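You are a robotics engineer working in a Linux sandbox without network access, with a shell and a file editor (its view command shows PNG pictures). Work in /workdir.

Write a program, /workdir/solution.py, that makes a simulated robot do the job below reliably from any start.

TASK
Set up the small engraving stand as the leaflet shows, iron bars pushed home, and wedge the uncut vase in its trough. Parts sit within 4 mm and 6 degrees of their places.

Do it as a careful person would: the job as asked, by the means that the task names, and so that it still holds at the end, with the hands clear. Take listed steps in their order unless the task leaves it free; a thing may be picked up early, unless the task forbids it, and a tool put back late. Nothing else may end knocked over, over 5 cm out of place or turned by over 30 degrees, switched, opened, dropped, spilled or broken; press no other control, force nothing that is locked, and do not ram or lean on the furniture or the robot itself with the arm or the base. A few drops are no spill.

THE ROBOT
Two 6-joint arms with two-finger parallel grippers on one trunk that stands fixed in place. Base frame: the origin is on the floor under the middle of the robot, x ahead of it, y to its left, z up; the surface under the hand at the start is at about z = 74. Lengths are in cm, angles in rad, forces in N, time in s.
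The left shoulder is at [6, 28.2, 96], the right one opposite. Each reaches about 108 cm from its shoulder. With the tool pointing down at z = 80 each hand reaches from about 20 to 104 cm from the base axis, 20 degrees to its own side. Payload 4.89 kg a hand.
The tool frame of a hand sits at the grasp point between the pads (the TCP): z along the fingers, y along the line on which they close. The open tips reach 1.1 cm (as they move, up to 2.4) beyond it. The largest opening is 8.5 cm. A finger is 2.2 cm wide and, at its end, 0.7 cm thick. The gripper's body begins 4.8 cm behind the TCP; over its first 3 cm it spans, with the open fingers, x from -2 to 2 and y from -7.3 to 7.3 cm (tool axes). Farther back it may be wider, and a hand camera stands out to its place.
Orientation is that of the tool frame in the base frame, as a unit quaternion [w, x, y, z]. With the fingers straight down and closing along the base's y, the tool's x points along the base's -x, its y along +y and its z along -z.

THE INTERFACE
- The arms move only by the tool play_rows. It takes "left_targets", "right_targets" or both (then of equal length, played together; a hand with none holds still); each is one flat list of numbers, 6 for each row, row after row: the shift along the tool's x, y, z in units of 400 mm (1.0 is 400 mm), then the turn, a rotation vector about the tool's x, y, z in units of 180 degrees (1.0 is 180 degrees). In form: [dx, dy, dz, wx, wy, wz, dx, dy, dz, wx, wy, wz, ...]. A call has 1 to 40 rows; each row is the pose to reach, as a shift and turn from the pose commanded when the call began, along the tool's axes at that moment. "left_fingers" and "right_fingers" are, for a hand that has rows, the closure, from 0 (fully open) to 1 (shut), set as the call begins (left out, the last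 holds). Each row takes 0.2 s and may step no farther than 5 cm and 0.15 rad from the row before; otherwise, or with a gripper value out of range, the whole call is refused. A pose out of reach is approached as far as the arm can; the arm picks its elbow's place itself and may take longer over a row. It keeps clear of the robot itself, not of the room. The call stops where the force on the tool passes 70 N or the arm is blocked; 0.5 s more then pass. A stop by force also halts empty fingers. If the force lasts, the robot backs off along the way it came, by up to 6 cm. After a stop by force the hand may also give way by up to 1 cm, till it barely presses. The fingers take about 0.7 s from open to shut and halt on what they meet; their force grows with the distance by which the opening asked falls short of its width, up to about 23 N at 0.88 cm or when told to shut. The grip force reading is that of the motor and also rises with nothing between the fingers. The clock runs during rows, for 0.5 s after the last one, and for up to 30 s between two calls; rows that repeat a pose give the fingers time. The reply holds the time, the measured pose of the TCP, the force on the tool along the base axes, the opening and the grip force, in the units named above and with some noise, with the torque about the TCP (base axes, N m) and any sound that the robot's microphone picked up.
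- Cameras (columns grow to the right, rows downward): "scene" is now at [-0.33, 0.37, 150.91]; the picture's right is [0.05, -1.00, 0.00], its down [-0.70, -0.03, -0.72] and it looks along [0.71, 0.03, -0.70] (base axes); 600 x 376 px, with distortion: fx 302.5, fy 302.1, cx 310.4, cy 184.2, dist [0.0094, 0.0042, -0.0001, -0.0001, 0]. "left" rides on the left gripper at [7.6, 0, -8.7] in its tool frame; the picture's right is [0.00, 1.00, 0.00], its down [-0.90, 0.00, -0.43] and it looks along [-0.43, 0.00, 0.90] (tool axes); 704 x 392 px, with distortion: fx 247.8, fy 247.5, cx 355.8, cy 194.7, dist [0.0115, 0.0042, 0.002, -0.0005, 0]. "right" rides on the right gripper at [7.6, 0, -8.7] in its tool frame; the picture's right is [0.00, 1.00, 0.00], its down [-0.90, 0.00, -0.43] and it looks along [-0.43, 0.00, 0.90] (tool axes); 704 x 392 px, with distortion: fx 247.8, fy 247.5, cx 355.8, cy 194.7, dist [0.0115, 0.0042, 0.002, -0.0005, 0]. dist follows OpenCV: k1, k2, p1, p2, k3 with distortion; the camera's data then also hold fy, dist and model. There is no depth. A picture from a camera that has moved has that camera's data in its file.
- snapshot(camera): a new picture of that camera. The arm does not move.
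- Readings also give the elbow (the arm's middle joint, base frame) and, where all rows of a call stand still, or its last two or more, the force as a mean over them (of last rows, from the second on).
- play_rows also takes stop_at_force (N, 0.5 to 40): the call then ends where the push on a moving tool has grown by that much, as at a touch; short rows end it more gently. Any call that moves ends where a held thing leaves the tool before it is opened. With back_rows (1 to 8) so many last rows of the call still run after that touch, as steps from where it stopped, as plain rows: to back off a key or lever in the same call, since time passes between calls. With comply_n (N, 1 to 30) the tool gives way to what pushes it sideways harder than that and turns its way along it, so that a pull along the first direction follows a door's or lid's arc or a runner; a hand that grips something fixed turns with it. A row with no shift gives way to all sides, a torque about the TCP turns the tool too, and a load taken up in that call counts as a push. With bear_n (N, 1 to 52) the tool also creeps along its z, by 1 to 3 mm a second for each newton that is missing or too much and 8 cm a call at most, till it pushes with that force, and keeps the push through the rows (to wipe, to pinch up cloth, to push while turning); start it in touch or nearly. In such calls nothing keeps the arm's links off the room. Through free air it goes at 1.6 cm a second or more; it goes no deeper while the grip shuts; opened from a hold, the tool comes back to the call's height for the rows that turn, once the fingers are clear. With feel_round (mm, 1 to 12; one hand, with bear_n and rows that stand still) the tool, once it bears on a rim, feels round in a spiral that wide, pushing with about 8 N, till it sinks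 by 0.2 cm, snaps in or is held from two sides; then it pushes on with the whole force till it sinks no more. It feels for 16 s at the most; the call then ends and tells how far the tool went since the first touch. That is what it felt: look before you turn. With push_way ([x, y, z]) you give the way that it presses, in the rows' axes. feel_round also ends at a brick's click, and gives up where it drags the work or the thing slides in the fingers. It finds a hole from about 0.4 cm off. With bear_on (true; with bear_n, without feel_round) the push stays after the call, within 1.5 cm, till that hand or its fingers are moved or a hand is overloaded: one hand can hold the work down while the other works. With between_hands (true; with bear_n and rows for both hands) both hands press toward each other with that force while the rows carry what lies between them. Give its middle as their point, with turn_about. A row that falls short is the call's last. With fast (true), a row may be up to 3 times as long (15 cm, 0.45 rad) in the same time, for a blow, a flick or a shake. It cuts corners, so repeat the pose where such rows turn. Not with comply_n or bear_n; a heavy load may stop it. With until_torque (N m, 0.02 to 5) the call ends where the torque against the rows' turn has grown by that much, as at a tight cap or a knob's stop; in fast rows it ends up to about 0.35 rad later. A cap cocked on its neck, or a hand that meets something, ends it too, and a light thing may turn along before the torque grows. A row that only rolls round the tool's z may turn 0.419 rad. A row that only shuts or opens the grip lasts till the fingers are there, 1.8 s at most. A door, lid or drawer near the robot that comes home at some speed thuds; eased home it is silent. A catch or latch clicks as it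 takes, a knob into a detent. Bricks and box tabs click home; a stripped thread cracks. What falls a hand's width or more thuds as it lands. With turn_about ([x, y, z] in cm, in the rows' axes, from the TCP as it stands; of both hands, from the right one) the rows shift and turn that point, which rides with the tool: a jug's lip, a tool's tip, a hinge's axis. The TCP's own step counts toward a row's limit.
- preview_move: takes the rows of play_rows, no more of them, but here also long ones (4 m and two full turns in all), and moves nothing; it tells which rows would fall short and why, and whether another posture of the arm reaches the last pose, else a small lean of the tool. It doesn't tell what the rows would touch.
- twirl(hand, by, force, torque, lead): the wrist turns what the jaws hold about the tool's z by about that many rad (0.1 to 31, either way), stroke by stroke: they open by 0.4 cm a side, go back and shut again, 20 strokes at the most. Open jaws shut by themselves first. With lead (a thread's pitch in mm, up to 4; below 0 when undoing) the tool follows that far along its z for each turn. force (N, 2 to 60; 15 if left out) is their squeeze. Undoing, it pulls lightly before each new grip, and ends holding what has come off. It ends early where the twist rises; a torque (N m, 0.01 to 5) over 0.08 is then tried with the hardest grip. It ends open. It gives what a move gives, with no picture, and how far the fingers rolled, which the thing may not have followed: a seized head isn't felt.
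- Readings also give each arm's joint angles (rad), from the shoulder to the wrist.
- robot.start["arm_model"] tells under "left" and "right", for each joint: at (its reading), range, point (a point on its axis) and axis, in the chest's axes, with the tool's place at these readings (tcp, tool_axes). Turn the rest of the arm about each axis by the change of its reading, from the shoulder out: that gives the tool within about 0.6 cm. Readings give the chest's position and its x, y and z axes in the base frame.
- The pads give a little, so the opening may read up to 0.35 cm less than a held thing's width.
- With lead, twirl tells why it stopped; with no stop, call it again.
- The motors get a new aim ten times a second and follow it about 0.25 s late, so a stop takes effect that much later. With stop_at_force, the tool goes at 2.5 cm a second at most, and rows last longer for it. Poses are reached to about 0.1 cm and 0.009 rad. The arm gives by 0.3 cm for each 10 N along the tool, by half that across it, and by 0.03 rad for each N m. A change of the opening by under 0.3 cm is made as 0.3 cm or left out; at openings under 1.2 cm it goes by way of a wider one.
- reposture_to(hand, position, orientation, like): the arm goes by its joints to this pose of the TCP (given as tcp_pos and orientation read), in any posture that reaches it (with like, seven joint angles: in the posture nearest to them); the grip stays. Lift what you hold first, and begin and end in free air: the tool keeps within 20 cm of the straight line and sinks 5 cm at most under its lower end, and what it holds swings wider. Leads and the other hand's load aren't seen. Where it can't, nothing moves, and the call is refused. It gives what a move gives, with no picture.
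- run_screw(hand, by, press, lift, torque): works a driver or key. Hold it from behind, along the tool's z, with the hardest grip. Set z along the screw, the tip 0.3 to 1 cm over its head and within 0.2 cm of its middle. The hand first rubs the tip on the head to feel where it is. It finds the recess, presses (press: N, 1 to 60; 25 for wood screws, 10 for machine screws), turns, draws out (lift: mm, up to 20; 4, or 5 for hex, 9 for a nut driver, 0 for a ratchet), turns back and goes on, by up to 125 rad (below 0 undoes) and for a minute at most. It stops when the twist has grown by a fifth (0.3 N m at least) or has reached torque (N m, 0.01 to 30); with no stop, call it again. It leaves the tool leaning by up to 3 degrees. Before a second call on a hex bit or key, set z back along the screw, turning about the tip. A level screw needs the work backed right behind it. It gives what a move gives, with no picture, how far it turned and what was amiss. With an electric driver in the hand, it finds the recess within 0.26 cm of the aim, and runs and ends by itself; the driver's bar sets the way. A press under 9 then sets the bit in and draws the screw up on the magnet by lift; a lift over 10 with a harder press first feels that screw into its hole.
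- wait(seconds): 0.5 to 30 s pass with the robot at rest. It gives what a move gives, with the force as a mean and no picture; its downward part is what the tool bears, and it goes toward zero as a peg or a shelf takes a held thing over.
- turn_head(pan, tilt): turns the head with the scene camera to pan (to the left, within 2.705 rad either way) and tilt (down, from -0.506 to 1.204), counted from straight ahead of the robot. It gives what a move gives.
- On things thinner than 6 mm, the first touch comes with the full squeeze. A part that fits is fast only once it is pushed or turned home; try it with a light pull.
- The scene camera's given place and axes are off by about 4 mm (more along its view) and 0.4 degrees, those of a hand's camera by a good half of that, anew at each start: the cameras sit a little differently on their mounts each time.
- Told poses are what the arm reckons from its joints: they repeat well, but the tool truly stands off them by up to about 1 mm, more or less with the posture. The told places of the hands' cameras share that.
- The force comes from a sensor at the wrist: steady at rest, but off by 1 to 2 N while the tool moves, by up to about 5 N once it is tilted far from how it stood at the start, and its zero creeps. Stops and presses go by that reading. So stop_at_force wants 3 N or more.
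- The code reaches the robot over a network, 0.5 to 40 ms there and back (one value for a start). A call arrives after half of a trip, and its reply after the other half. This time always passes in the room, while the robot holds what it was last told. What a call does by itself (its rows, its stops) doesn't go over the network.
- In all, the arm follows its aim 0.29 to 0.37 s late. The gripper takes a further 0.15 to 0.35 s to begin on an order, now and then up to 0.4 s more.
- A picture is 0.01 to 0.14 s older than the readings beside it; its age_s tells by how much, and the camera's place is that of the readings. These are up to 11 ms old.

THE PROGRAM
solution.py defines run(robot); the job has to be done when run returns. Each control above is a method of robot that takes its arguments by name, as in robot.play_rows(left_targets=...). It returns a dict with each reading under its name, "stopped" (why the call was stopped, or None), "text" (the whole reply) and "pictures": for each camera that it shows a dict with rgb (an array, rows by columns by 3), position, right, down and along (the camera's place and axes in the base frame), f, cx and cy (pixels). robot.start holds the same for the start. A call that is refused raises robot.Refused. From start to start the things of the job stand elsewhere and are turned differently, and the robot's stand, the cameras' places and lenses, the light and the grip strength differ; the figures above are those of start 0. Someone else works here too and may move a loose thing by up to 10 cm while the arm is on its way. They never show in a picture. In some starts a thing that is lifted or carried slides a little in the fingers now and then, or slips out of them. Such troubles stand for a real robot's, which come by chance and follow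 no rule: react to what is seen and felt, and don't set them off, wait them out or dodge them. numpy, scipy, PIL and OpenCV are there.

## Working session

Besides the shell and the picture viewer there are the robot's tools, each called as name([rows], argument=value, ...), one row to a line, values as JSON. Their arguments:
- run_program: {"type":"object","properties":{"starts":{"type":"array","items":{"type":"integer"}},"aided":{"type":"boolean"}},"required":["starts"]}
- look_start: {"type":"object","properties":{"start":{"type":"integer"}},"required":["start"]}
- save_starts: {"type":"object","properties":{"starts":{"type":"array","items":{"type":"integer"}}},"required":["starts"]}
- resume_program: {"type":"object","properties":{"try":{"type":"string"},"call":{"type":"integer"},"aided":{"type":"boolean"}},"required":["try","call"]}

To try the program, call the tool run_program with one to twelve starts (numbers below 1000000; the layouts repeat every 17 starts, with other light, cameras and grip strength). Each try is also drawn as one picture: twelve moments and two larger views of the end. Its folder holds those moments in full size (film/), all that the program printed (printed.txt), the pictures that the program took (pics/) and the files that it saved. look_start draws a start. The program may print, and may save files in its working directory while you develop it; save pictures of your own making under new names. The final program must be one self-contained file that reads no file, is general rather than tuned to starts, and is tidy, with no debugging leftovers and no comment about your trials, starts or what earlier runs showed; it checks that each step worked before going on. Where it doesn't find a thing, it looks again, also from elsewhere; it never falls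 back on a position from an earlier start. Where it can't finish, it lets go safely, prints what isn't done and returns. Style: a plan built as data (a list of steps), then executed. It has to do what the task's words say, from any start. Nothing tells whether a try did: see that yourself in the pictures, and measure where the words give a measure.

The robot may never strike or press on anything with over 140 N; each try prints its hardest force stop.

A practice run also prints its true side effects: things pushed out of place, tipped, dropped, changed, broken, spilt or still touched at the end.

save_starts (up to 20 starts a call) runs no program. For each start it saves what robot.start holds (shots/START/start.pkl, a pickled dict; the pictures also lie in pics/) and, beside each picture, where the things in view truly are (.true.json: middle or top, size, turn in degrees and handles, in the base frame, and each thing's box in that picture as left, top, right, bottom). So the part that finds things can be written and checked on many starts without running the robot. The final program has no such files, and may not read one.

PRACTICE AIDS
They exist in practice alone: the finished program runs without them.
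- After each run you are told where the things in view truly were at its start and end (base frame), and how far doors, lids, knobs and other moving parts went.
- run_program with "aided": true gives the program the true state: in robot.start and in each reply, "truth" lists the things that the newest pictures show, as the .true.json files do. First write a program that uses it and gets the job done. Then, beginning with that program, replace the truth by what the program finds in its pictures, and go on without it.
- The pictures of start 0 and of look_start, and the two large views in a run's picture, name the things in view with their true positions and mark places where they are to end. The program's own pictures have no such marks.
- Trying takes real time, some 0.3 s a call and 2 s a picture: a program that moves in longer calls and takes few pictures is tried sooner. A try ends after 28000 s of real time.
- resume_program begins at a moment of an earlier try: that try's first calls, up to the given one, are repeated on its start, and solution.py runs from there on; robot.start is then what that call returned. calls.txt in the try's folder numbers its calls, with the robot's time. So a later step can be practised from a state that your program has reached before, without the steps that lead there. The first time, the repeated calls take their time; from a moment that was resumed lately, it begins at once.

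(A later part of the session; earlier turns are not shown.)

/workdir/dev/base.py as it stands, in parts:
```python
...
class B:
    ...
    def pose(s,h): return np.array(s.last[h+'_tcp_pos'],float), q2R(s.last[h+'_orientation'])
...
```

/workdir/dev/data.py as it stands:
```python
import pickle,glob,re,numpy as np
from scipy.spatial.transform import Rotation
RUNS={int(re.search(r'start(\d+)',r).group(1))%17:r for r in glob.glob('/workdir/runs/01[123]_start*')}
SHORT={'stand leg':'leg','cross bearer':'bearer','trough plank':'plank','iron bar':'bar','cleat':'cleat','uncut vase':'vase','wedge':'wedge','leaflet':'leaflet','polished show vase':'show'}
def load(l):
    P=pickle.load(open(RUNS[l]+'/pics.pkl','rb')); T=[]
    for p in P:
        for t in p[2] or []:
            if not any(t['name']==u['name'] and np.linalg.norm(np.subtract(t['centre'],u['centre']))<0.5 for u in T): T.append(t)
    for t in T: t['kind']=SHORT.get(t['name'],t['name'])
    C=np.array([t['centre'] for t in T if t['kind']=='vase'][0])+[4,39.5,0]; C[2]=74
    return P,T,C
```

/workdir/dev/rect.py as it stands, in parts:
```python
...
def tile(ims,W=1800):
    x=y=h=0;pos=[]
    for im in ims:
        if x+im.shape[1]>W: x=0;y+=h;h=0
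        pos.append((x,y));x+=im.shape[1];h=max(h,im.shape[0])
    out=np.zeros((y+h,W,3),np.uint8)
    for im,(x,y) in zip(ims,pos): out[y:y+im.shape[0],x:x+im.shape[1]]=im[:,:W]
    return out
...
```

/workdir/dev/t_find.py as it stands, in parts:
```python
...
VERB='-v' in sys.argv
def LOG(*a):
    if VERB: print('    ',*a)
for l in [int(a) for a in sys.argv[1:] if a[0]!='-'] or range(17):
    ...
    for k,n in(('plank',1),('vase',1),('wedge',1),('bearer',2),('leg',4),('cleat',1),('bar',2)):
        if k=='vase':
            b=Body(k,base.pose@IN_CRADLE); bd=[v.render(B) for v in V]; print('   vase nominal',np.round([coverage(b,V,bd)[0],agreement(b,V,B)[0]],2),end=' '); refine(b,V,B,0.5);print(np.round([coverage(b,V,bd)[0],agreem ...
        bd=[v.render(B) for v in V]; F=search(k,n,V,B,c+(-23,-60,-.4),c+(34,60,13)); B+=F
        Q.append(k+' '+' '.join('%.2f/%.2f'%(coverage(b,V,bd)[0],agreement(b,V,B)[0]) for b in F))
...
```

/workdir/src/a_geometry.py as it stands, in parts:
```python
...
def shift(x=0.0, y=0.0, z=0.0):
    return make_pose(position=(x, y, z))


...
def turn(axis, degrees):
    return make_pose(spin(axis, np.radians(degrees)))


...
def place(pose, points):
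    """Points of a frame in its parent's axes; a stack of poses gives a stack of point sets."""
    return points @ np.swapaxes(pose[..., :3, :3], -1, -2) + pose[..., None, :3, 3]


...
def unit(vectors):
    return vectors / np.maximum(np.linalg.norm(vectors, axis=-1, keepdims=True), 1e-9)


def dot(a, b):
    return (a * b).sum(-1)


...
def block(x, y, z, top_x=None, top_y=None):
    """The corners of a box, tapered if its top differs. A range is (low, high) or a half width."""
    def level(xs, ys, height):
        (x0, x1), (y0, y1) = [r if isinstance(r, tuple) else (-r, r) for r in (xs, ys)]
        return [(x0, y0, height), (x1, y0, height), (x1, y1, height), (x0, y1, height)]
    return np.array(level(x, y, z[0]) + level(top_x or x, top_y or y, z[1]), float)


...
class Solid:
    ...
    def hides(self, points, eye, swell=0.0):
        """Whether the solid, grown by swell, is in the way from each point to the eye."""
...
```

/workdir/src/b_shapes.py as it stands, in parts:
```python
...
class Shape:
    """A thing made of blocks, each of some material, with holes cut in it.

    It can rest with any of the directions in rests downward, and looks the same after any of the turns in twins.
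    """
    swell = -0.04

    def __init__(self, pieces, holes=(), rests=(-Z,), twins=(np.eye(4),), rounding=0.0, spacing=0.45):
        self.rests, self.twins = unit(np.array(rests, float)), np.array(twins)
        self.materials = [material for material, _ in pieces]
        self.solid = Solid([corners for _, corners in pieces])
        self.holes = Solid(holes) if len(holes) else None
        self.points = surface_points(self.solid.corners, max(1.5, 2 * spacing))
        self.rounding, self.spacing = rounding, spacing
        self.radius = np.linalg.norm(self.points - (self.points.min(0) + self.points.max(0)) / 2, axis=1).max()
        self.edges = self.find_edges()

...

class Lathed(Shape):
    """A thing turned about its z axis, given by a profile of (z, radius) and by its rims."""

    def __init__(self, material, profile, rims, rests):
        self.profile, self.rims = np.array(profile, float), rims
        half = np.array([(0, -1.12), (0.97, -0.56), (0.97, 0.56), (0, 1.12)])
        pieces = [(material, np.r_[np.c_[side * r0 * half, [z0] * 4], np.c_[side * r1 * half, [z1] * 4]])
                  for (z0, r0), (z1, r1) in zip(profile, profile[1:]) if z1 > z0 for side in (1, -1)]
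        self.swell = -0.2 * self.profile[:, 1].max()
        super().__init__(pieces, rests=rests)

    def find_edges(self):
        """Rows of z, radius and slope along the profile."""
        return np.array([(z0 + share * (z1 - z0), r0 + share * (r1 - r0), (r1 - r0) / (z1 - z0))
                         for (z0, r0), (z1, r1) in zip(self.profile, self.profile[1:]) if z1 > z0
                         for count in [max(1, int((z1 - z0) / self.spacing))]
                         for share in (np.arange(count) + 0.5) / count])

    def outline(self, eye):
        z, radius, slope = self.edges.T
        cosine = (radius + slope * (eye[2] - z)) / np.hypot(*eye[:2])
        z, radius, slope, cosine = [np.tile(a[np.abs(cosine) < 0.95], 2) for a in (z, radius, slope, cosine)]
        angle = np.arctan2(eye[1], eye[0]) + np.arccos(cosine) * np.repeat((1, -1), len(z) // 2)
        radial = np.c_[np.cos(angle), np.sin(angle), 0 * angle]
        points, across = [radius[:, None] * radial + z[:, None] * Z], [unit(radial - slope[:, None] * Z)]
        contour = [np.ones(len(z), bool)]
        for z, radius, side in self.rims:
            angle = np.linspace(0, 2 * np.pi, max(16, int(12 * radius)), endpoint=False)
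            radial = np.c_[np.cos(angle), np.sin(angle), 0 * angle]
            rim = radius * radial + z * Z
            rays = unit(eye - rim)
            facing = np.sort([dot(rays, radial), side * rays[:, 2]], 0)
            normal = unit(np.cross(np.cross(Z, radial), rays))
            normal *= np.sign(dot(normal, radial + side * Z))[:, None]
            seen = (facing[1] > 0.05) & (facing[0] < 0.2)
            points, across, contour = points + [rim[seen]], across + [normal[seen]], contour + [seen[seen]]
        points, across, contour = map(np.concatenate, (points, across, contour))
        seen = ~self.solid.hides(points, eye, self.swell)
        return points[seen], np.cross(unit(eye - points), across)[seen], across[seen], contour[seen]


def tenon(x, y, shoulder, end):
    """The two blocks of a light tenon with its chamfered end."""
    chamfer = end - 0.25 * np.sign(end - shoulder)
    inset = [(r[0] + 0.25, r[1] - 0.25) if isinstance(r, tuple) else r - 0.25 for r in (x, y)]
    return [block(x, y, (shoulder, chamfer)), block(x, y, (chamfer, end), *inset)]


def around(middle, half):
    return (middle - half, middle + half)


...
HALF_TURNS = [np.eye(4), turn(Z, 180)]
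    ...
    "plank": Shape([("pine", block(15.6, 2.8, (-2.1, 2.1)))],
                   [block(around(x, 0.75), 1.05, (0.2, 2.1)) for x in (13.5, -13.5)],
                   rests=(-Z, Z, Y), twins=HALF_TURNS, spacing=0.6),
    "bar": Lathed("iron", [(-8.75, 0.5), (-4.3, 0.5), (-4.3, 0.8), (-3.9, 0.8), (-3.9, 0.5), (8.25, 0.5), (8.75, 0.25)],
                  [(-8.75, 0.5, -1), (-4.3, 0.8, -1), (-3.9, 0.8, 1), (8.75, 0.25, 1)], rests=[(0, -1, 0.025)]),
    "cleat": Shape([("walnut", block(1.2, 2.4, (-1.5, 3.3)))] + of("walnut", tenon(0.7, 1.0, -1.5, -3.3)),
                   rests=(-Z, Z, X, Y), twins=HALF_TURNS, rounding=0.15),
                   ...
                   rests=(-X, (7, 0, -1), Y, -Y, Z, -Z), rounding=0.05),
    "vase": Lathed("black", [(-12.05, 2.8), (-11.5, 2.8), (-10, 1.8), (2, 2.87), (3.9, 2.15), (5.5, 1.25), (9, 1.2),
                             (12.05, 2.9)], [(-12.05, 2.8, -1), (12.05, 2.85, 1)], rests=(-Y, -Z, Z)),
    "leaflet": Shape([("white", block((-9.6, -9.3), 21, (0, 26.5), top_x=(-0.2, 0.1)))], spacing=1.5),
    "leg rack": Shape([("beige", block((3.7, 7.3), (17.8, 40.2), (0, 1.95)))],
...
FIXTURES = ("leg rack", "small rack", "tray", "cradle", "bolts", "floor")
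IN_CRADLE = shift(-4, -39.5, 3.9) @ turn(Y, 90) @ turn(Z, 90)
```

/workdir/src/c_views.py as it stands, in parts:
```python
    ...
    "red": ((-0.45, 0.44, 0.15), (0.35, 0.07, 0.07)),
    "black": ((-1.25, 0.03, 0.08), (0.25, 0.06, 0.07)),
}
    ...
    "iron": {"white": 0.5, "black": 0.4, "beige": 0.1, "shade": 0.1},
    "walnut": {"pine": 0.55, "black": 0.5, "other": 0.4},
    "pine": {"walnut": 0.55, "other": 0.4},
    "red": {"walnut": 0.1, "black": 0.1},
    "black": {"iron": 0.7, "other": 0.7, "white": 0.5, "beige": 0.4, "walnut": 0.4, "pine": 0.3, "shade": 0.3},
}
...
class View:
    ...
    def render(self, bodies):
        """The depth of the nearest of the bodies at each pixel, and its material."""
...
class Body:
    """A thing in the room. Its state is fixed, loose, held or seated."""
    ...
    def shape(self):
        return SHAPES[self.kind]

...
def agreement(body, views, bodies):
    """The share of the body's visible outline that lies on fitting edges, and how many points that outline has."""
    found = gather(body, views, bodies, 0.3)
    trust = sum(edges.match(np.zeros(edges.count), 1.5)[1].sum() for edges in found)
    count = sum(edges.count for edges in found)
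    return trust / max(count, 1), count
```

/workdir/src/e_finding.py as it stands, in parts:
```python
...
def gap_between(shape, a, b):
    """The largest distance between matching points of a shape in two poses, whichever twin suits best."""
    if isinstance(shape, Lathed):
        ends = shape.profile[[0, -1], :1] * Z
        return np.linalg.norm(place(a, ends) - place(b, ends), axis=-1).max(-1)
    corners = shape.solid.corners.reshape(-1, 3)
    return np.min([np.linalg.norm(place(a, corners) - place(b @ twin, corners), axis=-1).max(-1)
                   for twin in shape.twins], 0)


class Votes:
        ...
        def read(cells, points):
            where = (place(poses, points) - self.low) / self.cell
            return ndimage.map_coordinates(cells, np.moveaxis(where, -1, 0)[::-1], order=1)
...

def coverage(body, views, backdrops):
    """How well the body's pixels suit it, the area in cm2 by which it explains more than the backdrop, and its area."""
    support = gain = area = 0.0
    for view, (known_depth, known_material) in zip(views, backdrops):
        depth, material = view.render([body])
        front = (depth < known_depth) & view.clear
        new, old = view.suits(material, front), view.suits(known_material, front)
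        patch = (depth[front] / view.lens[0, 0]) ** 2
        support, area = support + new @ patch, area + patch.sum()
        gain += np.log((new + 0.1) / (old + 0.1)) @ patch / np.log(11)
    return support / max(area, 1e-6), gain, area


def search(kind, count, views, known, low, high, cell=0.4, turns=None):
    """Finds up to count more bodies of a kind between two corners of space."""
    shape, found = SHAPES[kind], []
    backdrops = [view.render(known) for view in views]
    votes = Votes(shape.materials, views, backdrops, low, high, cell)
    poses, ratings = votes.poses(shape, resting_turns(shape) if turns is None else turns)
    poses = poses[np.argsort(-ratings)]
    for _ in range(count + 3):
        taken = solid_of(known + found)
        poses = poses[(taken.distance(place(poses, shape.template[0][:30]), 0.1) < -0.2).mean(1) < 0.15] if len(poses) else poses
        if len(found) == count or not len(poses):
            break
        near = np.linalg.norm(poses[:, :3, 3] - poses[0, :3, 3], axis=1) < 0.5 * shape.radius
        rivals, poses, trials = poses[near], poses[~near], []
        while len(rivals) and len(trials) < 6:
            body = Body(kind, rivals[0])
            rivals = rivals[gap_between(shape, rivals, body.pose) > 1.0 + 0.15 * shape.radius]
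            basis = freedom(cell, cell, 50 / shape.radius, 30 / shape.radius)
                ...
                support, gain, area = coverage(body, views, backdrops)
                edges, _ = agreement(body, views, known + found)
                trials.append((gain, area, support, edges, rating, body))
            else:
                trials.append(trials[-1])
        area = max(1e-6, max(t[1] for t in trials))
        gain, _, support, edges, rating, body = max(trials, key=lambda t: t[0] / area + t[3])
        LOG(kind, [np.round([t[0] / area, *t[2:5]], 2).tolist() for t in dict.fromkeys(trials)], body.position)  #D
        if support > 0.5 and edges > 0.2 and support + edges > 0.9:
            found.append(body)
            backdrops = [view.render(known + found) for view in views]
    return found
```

View /workdir/pics/a.png

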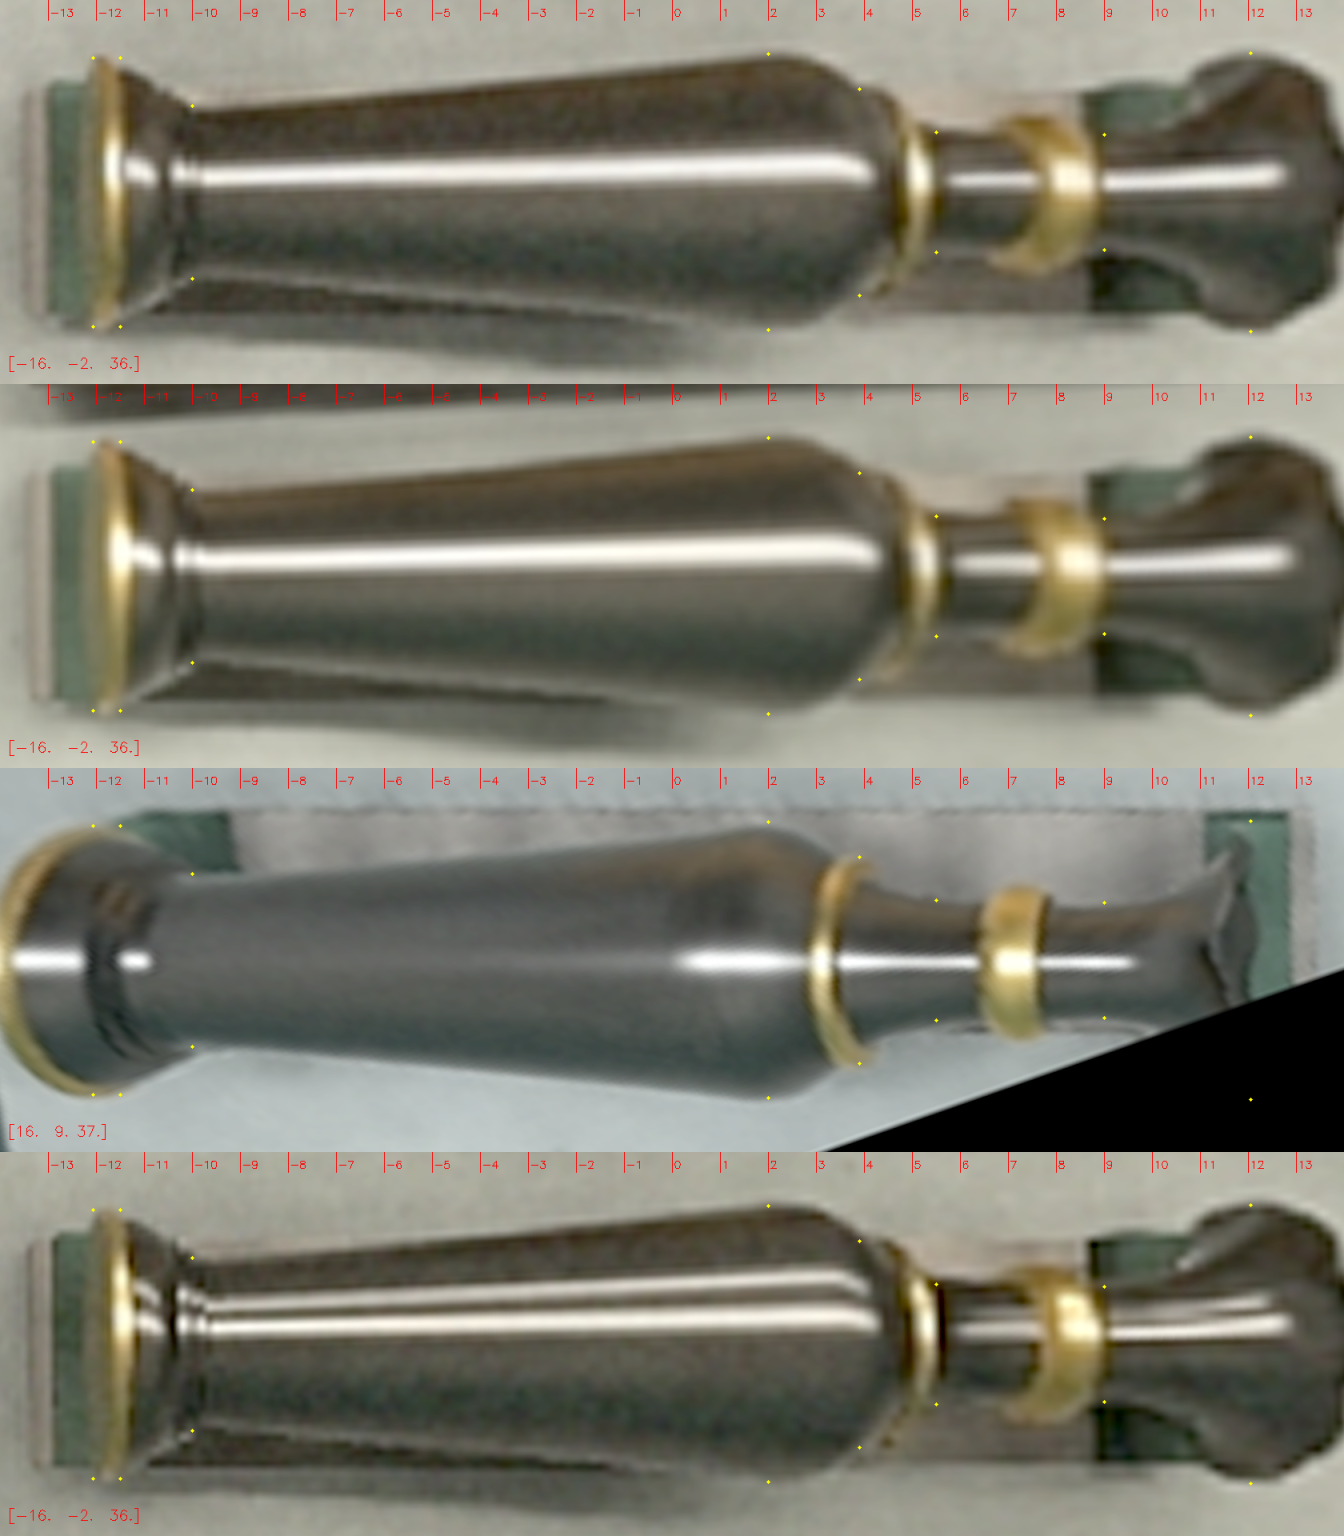

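```bash
cd /workdir && python - <<'EOF'
p='/workdir/src/b_shapes.py'; s=open(p).read()
a=s.index('class Lathed'); b=s.index('def tenon')
s=s[:a]+'''class Lathed(Shape):
    """A thing turned about its z axis, given by sections of (z, radius) points, each of some material, and by its rims."""

    def __init__(self, sections, rims, **options):
        self.rims = rims
        self.spans = [(material, *low, *high) for material, profile in sections for low, high in zip(profile, profile[1:])]
        self.ends = np.array([self.spans[0][1] * Z, self.spans[-1][3] * Z])
        self.swell = -0.2 * max(radius for _, radius, _ in rims)
        half = np.array([(0, -1.12), (0.97, -0.56), (0.97, 0.56), (0, 1.12)])
        super().__init__([(material, np.r_[np.c_[side * r0 * half, [z0] * 4], np.c_[side * r1 * half, [z1] * 4]])
                          for material, z0, r0, z1, r1 in self.spans for side in (1, -1)], **options)

    def find_edges(self):
        """Rows of z, radius and slope along the profile."""
        return np.array([(z0 + share * (z1 - z0), r0 + share * (r1 - r0), (r1 - r0) / (z1 - z0))
                         for _, z0, r0, z1, r1 in self.spans for count in [max(1, int((z1 - z0) / self.spacing))]
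                         for share in (np.arange(count) + 0.5) / count])

    def outline(self, eye):
        z, radius, slope = self.edges.T
        cosine = (radius + slope * (eye[2] - z)) / np.hypot(*eye[:2])
        z, radius, slope, cosine = [np.tile(a[np.abs(cosine) < 0.95], 2) for a in (z, radius, slope, cosine)]
        angle = np.arctan2(eye[1], eye[0]) + np.arccos(cosine) * np.repeat((1, -1), len(z) // 2)
        radial = np.c_[np.cos(angle), np.sin(angle), 0 * angle]
        points, across = [radius[:, None] * radial + z[:, None] * Z], [unit(radial - slope[:, None] * Z)]
        contour = [np.ones(len(z), bool)]
        for z, radius, side in self.rims:
            angle = np.linspace(0, 2 * np.pi, max(16, int(12 * radius)), endpoint=False)
            radial = np.c_[np.cos(angle), np.sin(angle), 0 * angle]
            rim = radius * radial + z * Z
            rays = unit(eye - rim)
            facing = np.sort([dot(rays, radial), side * rays[:, 2]], 0)
            normal = unit(np.cross(np.cross(Z, radial), rays))
            normal *= np.sign(dot(normal, radial + side * Z))[:, None]
            seen = (facing[1] > 0.05) & (facing[0] < 0.2)
            points, across, contour = points + [rim[seen]], across + [normal[seen]], contour + [seen[seen]]
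        points, across, contour = map(np.concatenate, (points, across, contour))
        seen = ~self.solid.hides(points, eye, self.swell)
        return points[seen], np.cross(unit(eye - points), across)[seen], across[seen], contour[seen]


'''+s[b:]
a=s.index('    "bar": Lathed'); b=s.index('    "cleat": Shape')
s=s[:a]+'''    "bar": Lathed([("iron", [(-8.75, 0.5), (-4.3, 0.5)]), ("iron", [(-4.3, 0.8), (-3.9, 0.8)]),
                   ("iron", [(-3.9, 0.5), (8.25, 0.5), (8.75, 0.25)])],
                  [(-8.75, 0.5, -1), (-4.3, 0.8, -1), (-3.9, 0.8, 1), (8.75, 0.25, 1)],
                  rests=[(0, -1, 0.025)], flips=[turn(Y, 180)]),
'''+s[b:]
a=s.index('    "vase": Lathed'); b=s.index('    "leaflet": Shape')
s=s[:a]+'''    "vase": Lathed([("gold", [(-12.05, 2.8), (-11.65, 2.8)]),
                    ("black", [(-11.65, 2.7), (-10.1, 1.72), (2, 2.85), (2.8, 2.7), (3.8, 2.1)]),
                    ("gold", [(3.8, 2.15), (4.25, 2.05)]), ("black", [(4.25, 1.85), (5.3, 1.3), (6.8, 1.2)]),
                    ("gold", [(6.8, 1.58), (7.9, 1.58)]), ("black", [(7.9, 1.15), (9.5, 1.2), (10.8, 1.75), (11.85, 2.75)])],
                   [(-12.05, 2.8, -1), (-11.65, 2.8, 1), (3.8, 2.15, -1), (4.25, 2.05, 1), (6.8, 1.58, -1), (7.9, 1.58, 1),
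                    (11.85, 2.75, 1)], rests=(-Y, -Z, Z)),
'''+s[b:]
s=s.replace('''    It can rest with any of the directions in rests downward, and looks the same after any of the turns in twins.
''','''    It can rest with any of the directions in rests downward. It is the same after any of the turns in twins,
    and looks much the same after those in flips.
''')
s=s.replace('twins=(np.eye(4),), rounding=0.0, spacing=0.45):\n        self.rests, self.twins = unit(np.array(rests, float)), np.array(twins)','twins=(np.eye(4),), flips=(), rounding=0.0, spacing=0.45):\n        self.rests, self.twins, self.flips = unit(np.array(rests, float)), np.array(twins), flips')
s=s.replace('''[block(around(x, 0.75), 1.05, (0.2, 2.1)) for x in (13.5, -13.5)],
                   rests=(-Z, Z, Y), twins=HALF_TURNS, spacing=0.6),''','''[block(around(x, 0.75), 1.05, (0.2, 2.1)) for x in (13.5, -13.5)],
                   rests=(-Z, Z, Y, X), twins=HALF_TURNS, flips=[turn(X, 180)]),''')
s=s.replace('''IN_CRADLE = shift(-4, -39.5, 3.9) @ turn(Y, 90) @ turn(Z, 90)''','')
open(p,'w').write(s.rstrip()+'\n')

p='/workdir/src/c_views.py'; s=open(p).read()
s=s.replace('''    "black": ((-1.25''','''    "gold": ((-0.5, 0.17, 0.48), (0.45, 0.07, 0.13)),
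    "black": ((-1.25''')
s=s.replace('"walnut": {"pine": 0.55, "black": 0.5, "other": 0.4}','"walnut": {"pine": 0.55, "black": 0.5, "gold": 0.4, "other": 0.4}')
s=s.replace('"pine": {"walnut": 0.55, "other": 0.4}','"pine": {"walnut": 0.55, "gold": 0.5, "other": 0.4}')
s=s.replace('''    "black": {"iron": 0.7, "other": 0.7,''','''    "gold": {"pine": 0.6, "other": 0.5, "walnut": 0.4, "white": 0.3, "black": 0.2},
    "black": {"iron": 0.7, "other": 0.7, "gold": 0.4,''')
s=s.replace('''    """The share of the body's visible outline that lies on fitting edges, and how many points that outline has."""''','''    """The share of the body's visible outline that lies on fitting edges, and how many points that outline has."""''')
open(p,'w').write(s)

p='/workdir/src/e_finding.py'; s=open(p).read()
s=s.replace('''        ends = shape.profile[[0, -1], :1] * Z
        return np.linalg.norm(place(a, ends) - place(b, ends), axis=-1).max(-1)''','''        return np.linalg.norm(place(a, shape.ends) - place(b, shape.ends), axis=-1).max(-1)''')
s=s.replace("0.1) < -0.2).mean(1) < 0.15]","0.1) < 0).mean(1) < 0.15]")
s=s.replace("if support > 0.5 and edges > 0.2 and support + edges > 0.9:\n","if gain > 0 and support > 0.5 and edges > 0.2 and support + edges > 0.85:\n            unflip(body, views, known + found)\n")
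s=s.replace('''def coverage(''','''def unflip(body, views, bodies):
    """Turns a body over if its finer marks show that it lies the other way."""
    def marks(rival):
        share, count = agreement(rival, views, others)
        return (share - 0.2) * count
    others = [b for b in bodies if b is not body]
    rivals = [body] + [Body(body.kind, body.pose @ flip) for flip in body.shape.flips]
    if len(rivals) > 1: LOG('flip', body.kind, [round(marks(r), 1) for r in rivals], body.pose[2, 2])  #D
    body.pose = max(rivals, key=marks).pose


def coverage(''')
open(p,'w').write(s)
p='/workdir/dev/t_find.py'; s=open(p).read()
a=s.index("        if k=='vase':"); b=s.index("        bd=[v.render(B) for v in V]; F=")
s=s[:a]+s[b:]
s=s.replace("    if VERB: print('    ',*a)","    if VERB or a[0]=='flip': print('    ',*a,end='\\n' if VERB else '')")
open(p,'w').write(s)
p='/workdir/dev/data.py'; s=open(p).read()
s=s.replace("; C[2]=74\n","; C[2]=74; C[:2]=np.round((C[:2]-[1.5,0]+[1,0])/5)*5+[1.5,0]\n")
open(p,'w').write(s)
EOF
export OMP_NUM_THREADS=1; (python dev/t_find.py 0 1 2 3 4 5 6 7 8 > /tmp/o1 2>&1 & python dev/t_find.py 9 10 11 12 13 14 15 16 > /tmp/o2 2>&1; wait); cat /tmp/o1 /tmp/o2 | grep -v '^[0-9]* base' | sed 's/wedge [0-9].*cleat//; s/  */ /g; s/np.float64//g; s/\([0-9]\.[0-9][0-9]\)[0-9e-]*/\1/g' | cut -c1-260
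```

```text
 flip plank [(1034.5), (1049.7)] -1.0 flip bar [(207.3), (165.1)] -0.01 flip bar [(126.2), (81.2)] 0.00 plank 0.93/0.65 vase 0.67/0.40 0.82/0.59 bar 0.77/0.45 0.65/0.33 plank up 1
 t 27 base [-0.01 0.03 -0.02] wedge down [-1. -0. -0.] ['bar [-0.16 0.08 -0.02]', 'bar [-0.17 0.1 -0.01]']
 flip plank [(828.0), (838.6)] -1.0 flip bar [(136.3), (89.6)] 0.02 flip bar [(162.8), (116.8)] -0.00 plank 0.93/0.59 vase 0.71/0.38 0.82/0.52 bar 0.75/0.36 0.73/0.39 plank up 1
 t 25 base [ 0. -0.07 -0.03] wedge down [-1. 0. -0.] ['plank [ 0.02 -0.18 0.03]']
 flip plank [(820.7), (833.6)] -1.0 flip bar [(262.0), (191.8)] -0.01 flip bar [(253.5), (209.2)] -0.02 plank 0.88/0.58 vase 0.70/0.42 0.80/0.62 bar 0.86/0.52 0.75/0.51 plank up 1
 t 26 base [-0.01 0.02 -0.03] wedge down [-1. -0. 0.] []
 flip plank [(847.4), (860.5)] -0.99 flip bar [(205.7), (146.4)] -0.01 flip bar [(174.1), (130.5)] -0.10 plank 0.90/0.61 vase 0.69/0.39 0.86/0.53 bar 0.77/0.46 0.76/0.38 plank up 1
 t 26 base [-0.12 0.06 -0.03] wedge down [-1. -0. 0.] ['leg [-0.18 0.16 -0. ]']
 flip plank [(857.7), (867.2)] -1.00 flip bar [(294.9), (222.3)] -0.02 flip bar [(95.0), (72.1)] -0.04 plank 0.93/0.57 vase 0.71/0.37 0.85/0.56 bar 0.76/0.52 0.72/0.33 plank up 1
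 t 25 base [-0.05 0.05 -0.02] wedge down [-1. -0. -0.] ['leg [ 0.01 0.17 -0.01]']
 flip plank [(914.6), (932.1)] -1.0 flip bar [(173.6), (120.8)] -0.03 flip bar [(261.1), (190.1)] -0.02 plank 0.93/0.62 vase 0.71/0.38 0.79/0.44 bar 0.71/0.45 0.74/0.43 plank up 1
 t 25 base [ 0.05 0.07 -0.03] wedge down [-1. 0. -0.] ['leg [0.05 0.17 0.01]']
 flip plank [(825.9), (840.0)] -0.99 flip bar [(194.5), (123.5)] -0.01 flip bar [(144.0), (99.4)] -0.03 plank 0.89/0.58 vase 0.74/0.41 0.80/0.56 bar 0.62/0.35 0.58/0.36 plank up 1
 t 23 base [ 0.08 -0.02 -0.03] wedge down [-1. 0. 0.] ['leg [0.04 0.19 0. ]']
 flip plank [(850.2), (863.7)] -0.99 flip bar [(164.9), (110.9)] 0.02 flip bar [(181.2), (148.2)] -0.00 plank 0.91/0.59 vase 0.71/0.40 0.80/0.61 bar 0.73/0.45 0.71/0.39 plank up 1
 t 26 base [ 0.06 0.04 -0.03] wedge down [-1. -0. 0.] []
 flip plank [(836.2), (848.5)] -1.0 flip bar [(244.7), (178.7)] -0.01 flip bar [(121.4), (151.0)] -0.00 plank 0.91/0.61 vase 0.69/0.41 0.86/0.53 bar 0.77/0.42 0.68/0.36 plank up 1
 t 24 base [ 0.02 -0.02 -0.02] wedge down [-1. 0. 0.] []
 flip plank [(699.4), (714.3)] -0.99 flip bar [(241.4), (149.6)] -0.01 flip bar [(284.0), (223.6)] -0.02 plank 0.85/0.54 vase 0.70/0.42 0.81/0.55 bar 0.69/0.40 0.68/0.48 plank up 1
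 t 26 base [-0.05 -0.01 -0.03] wedge down [-1. 0. 0.] ['bar [-0.07 0.11 -0.17]']
 flip plank [(961.6), (978.1)] -1.0 flip bar [(255.3), (186.5)] -0.02 flip bar [(224.6), (182.1)] -0.02 plank 0.93/0.64 vase 0.70/0.41 0.84/0.63 bar 0.81/0.54 0.71/0.49 plank up 1
 t 26 base [ 0.04 0.04 -0.03] wedge down [-1. -0. 0.] []
 flip plank [(522.2), (525.5)] -1.0 flip bar [(220.7), (164.9)] -0.02 flip bar [(79.8), (55.3)] -0.03 plank 0.89/0.43 vase 0.70/0.31 0.80/0.51 bar 0.73/0.39 0.61/0.31 plank up 1
 t 25 base [-0. -0.02 -0.02] wedge down [-1. 0. 0.] []
 flip plank [(829.0), (845.2)] -1.00 flip bar [(319.5), (256.0)] -0.02 flip bar [(219.7), (150.8)] 0.05 plank 0.92/0.60 vase 0.70/0.37 0.83/0.54 bar 0.75/0.47 0.72/0.47 plank up 1
 t 26 base [-0.07 0.03 -0.03] wedge down [-1. 0. 0.] []
 flip plank [(894.9), (907.7)] -1.0 flip bar [(258.7), (191.7)] -0.02 flip bar [(208.8), (165.5)] -0.02 plank 0.92/0.62 vase 0.68/0.40 0.82/0.58 bar 0.82/0.48 0.80/0.48 plank up 1
 t 26 base [ 0. 0.01 -0.02] wedge down [-0. -1. -0.] []
 flip plank [(855.3), (867.8)] -0.99 flip bar [(343.7), (255.1)] -0.02 flip bar [(226.9), (172.1)] -0.02 plank 0.89/0.61 vase 0.74/0.41 0.83/0.63 bar 0.70/0.51 0.67/0.49 plank up 1
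 t 27 base [ 0.07 0.11 -0.02] wedge down [-1. -0. 0.] []
 flip plank [(803.4), (818.7)] -0.99 flip bar [(170.3), (133.5)] -0.01 flip bar [(169.3), (139.0)] -0.00 plank 0.91/0.58 vase 0.71/0.39 0.77/0.59 bar 0.74/0.40 0.73/0.38 plank up 1
 t 24 base [ 2.34 0.03 -0.02] wedge down [-1. -0. -0.] ['leg [-0.03 0.2 0. ]', 'bar [-0.21 0.11 0.15]', 'bar [-0.22 0.07 0.16]']
 flip plank [(798.8), (814.3)] -0.99 flip bar [(140.8), (101.3)] -0.01 flip bar [(213.0), (158.3)] 0.04 plank 0.91/0.59 vase 0.65/0.37 0.73/0.50 bar 0.76/0.40 0.77/0.41 plank up 1
 t 27 base [ 0. 0.08 -0.03] wedge down [-1. -0. -0.] ['leg [-0.02 0.24 0. ]', 'bar [-0.03 0.17 -0.09]']
```

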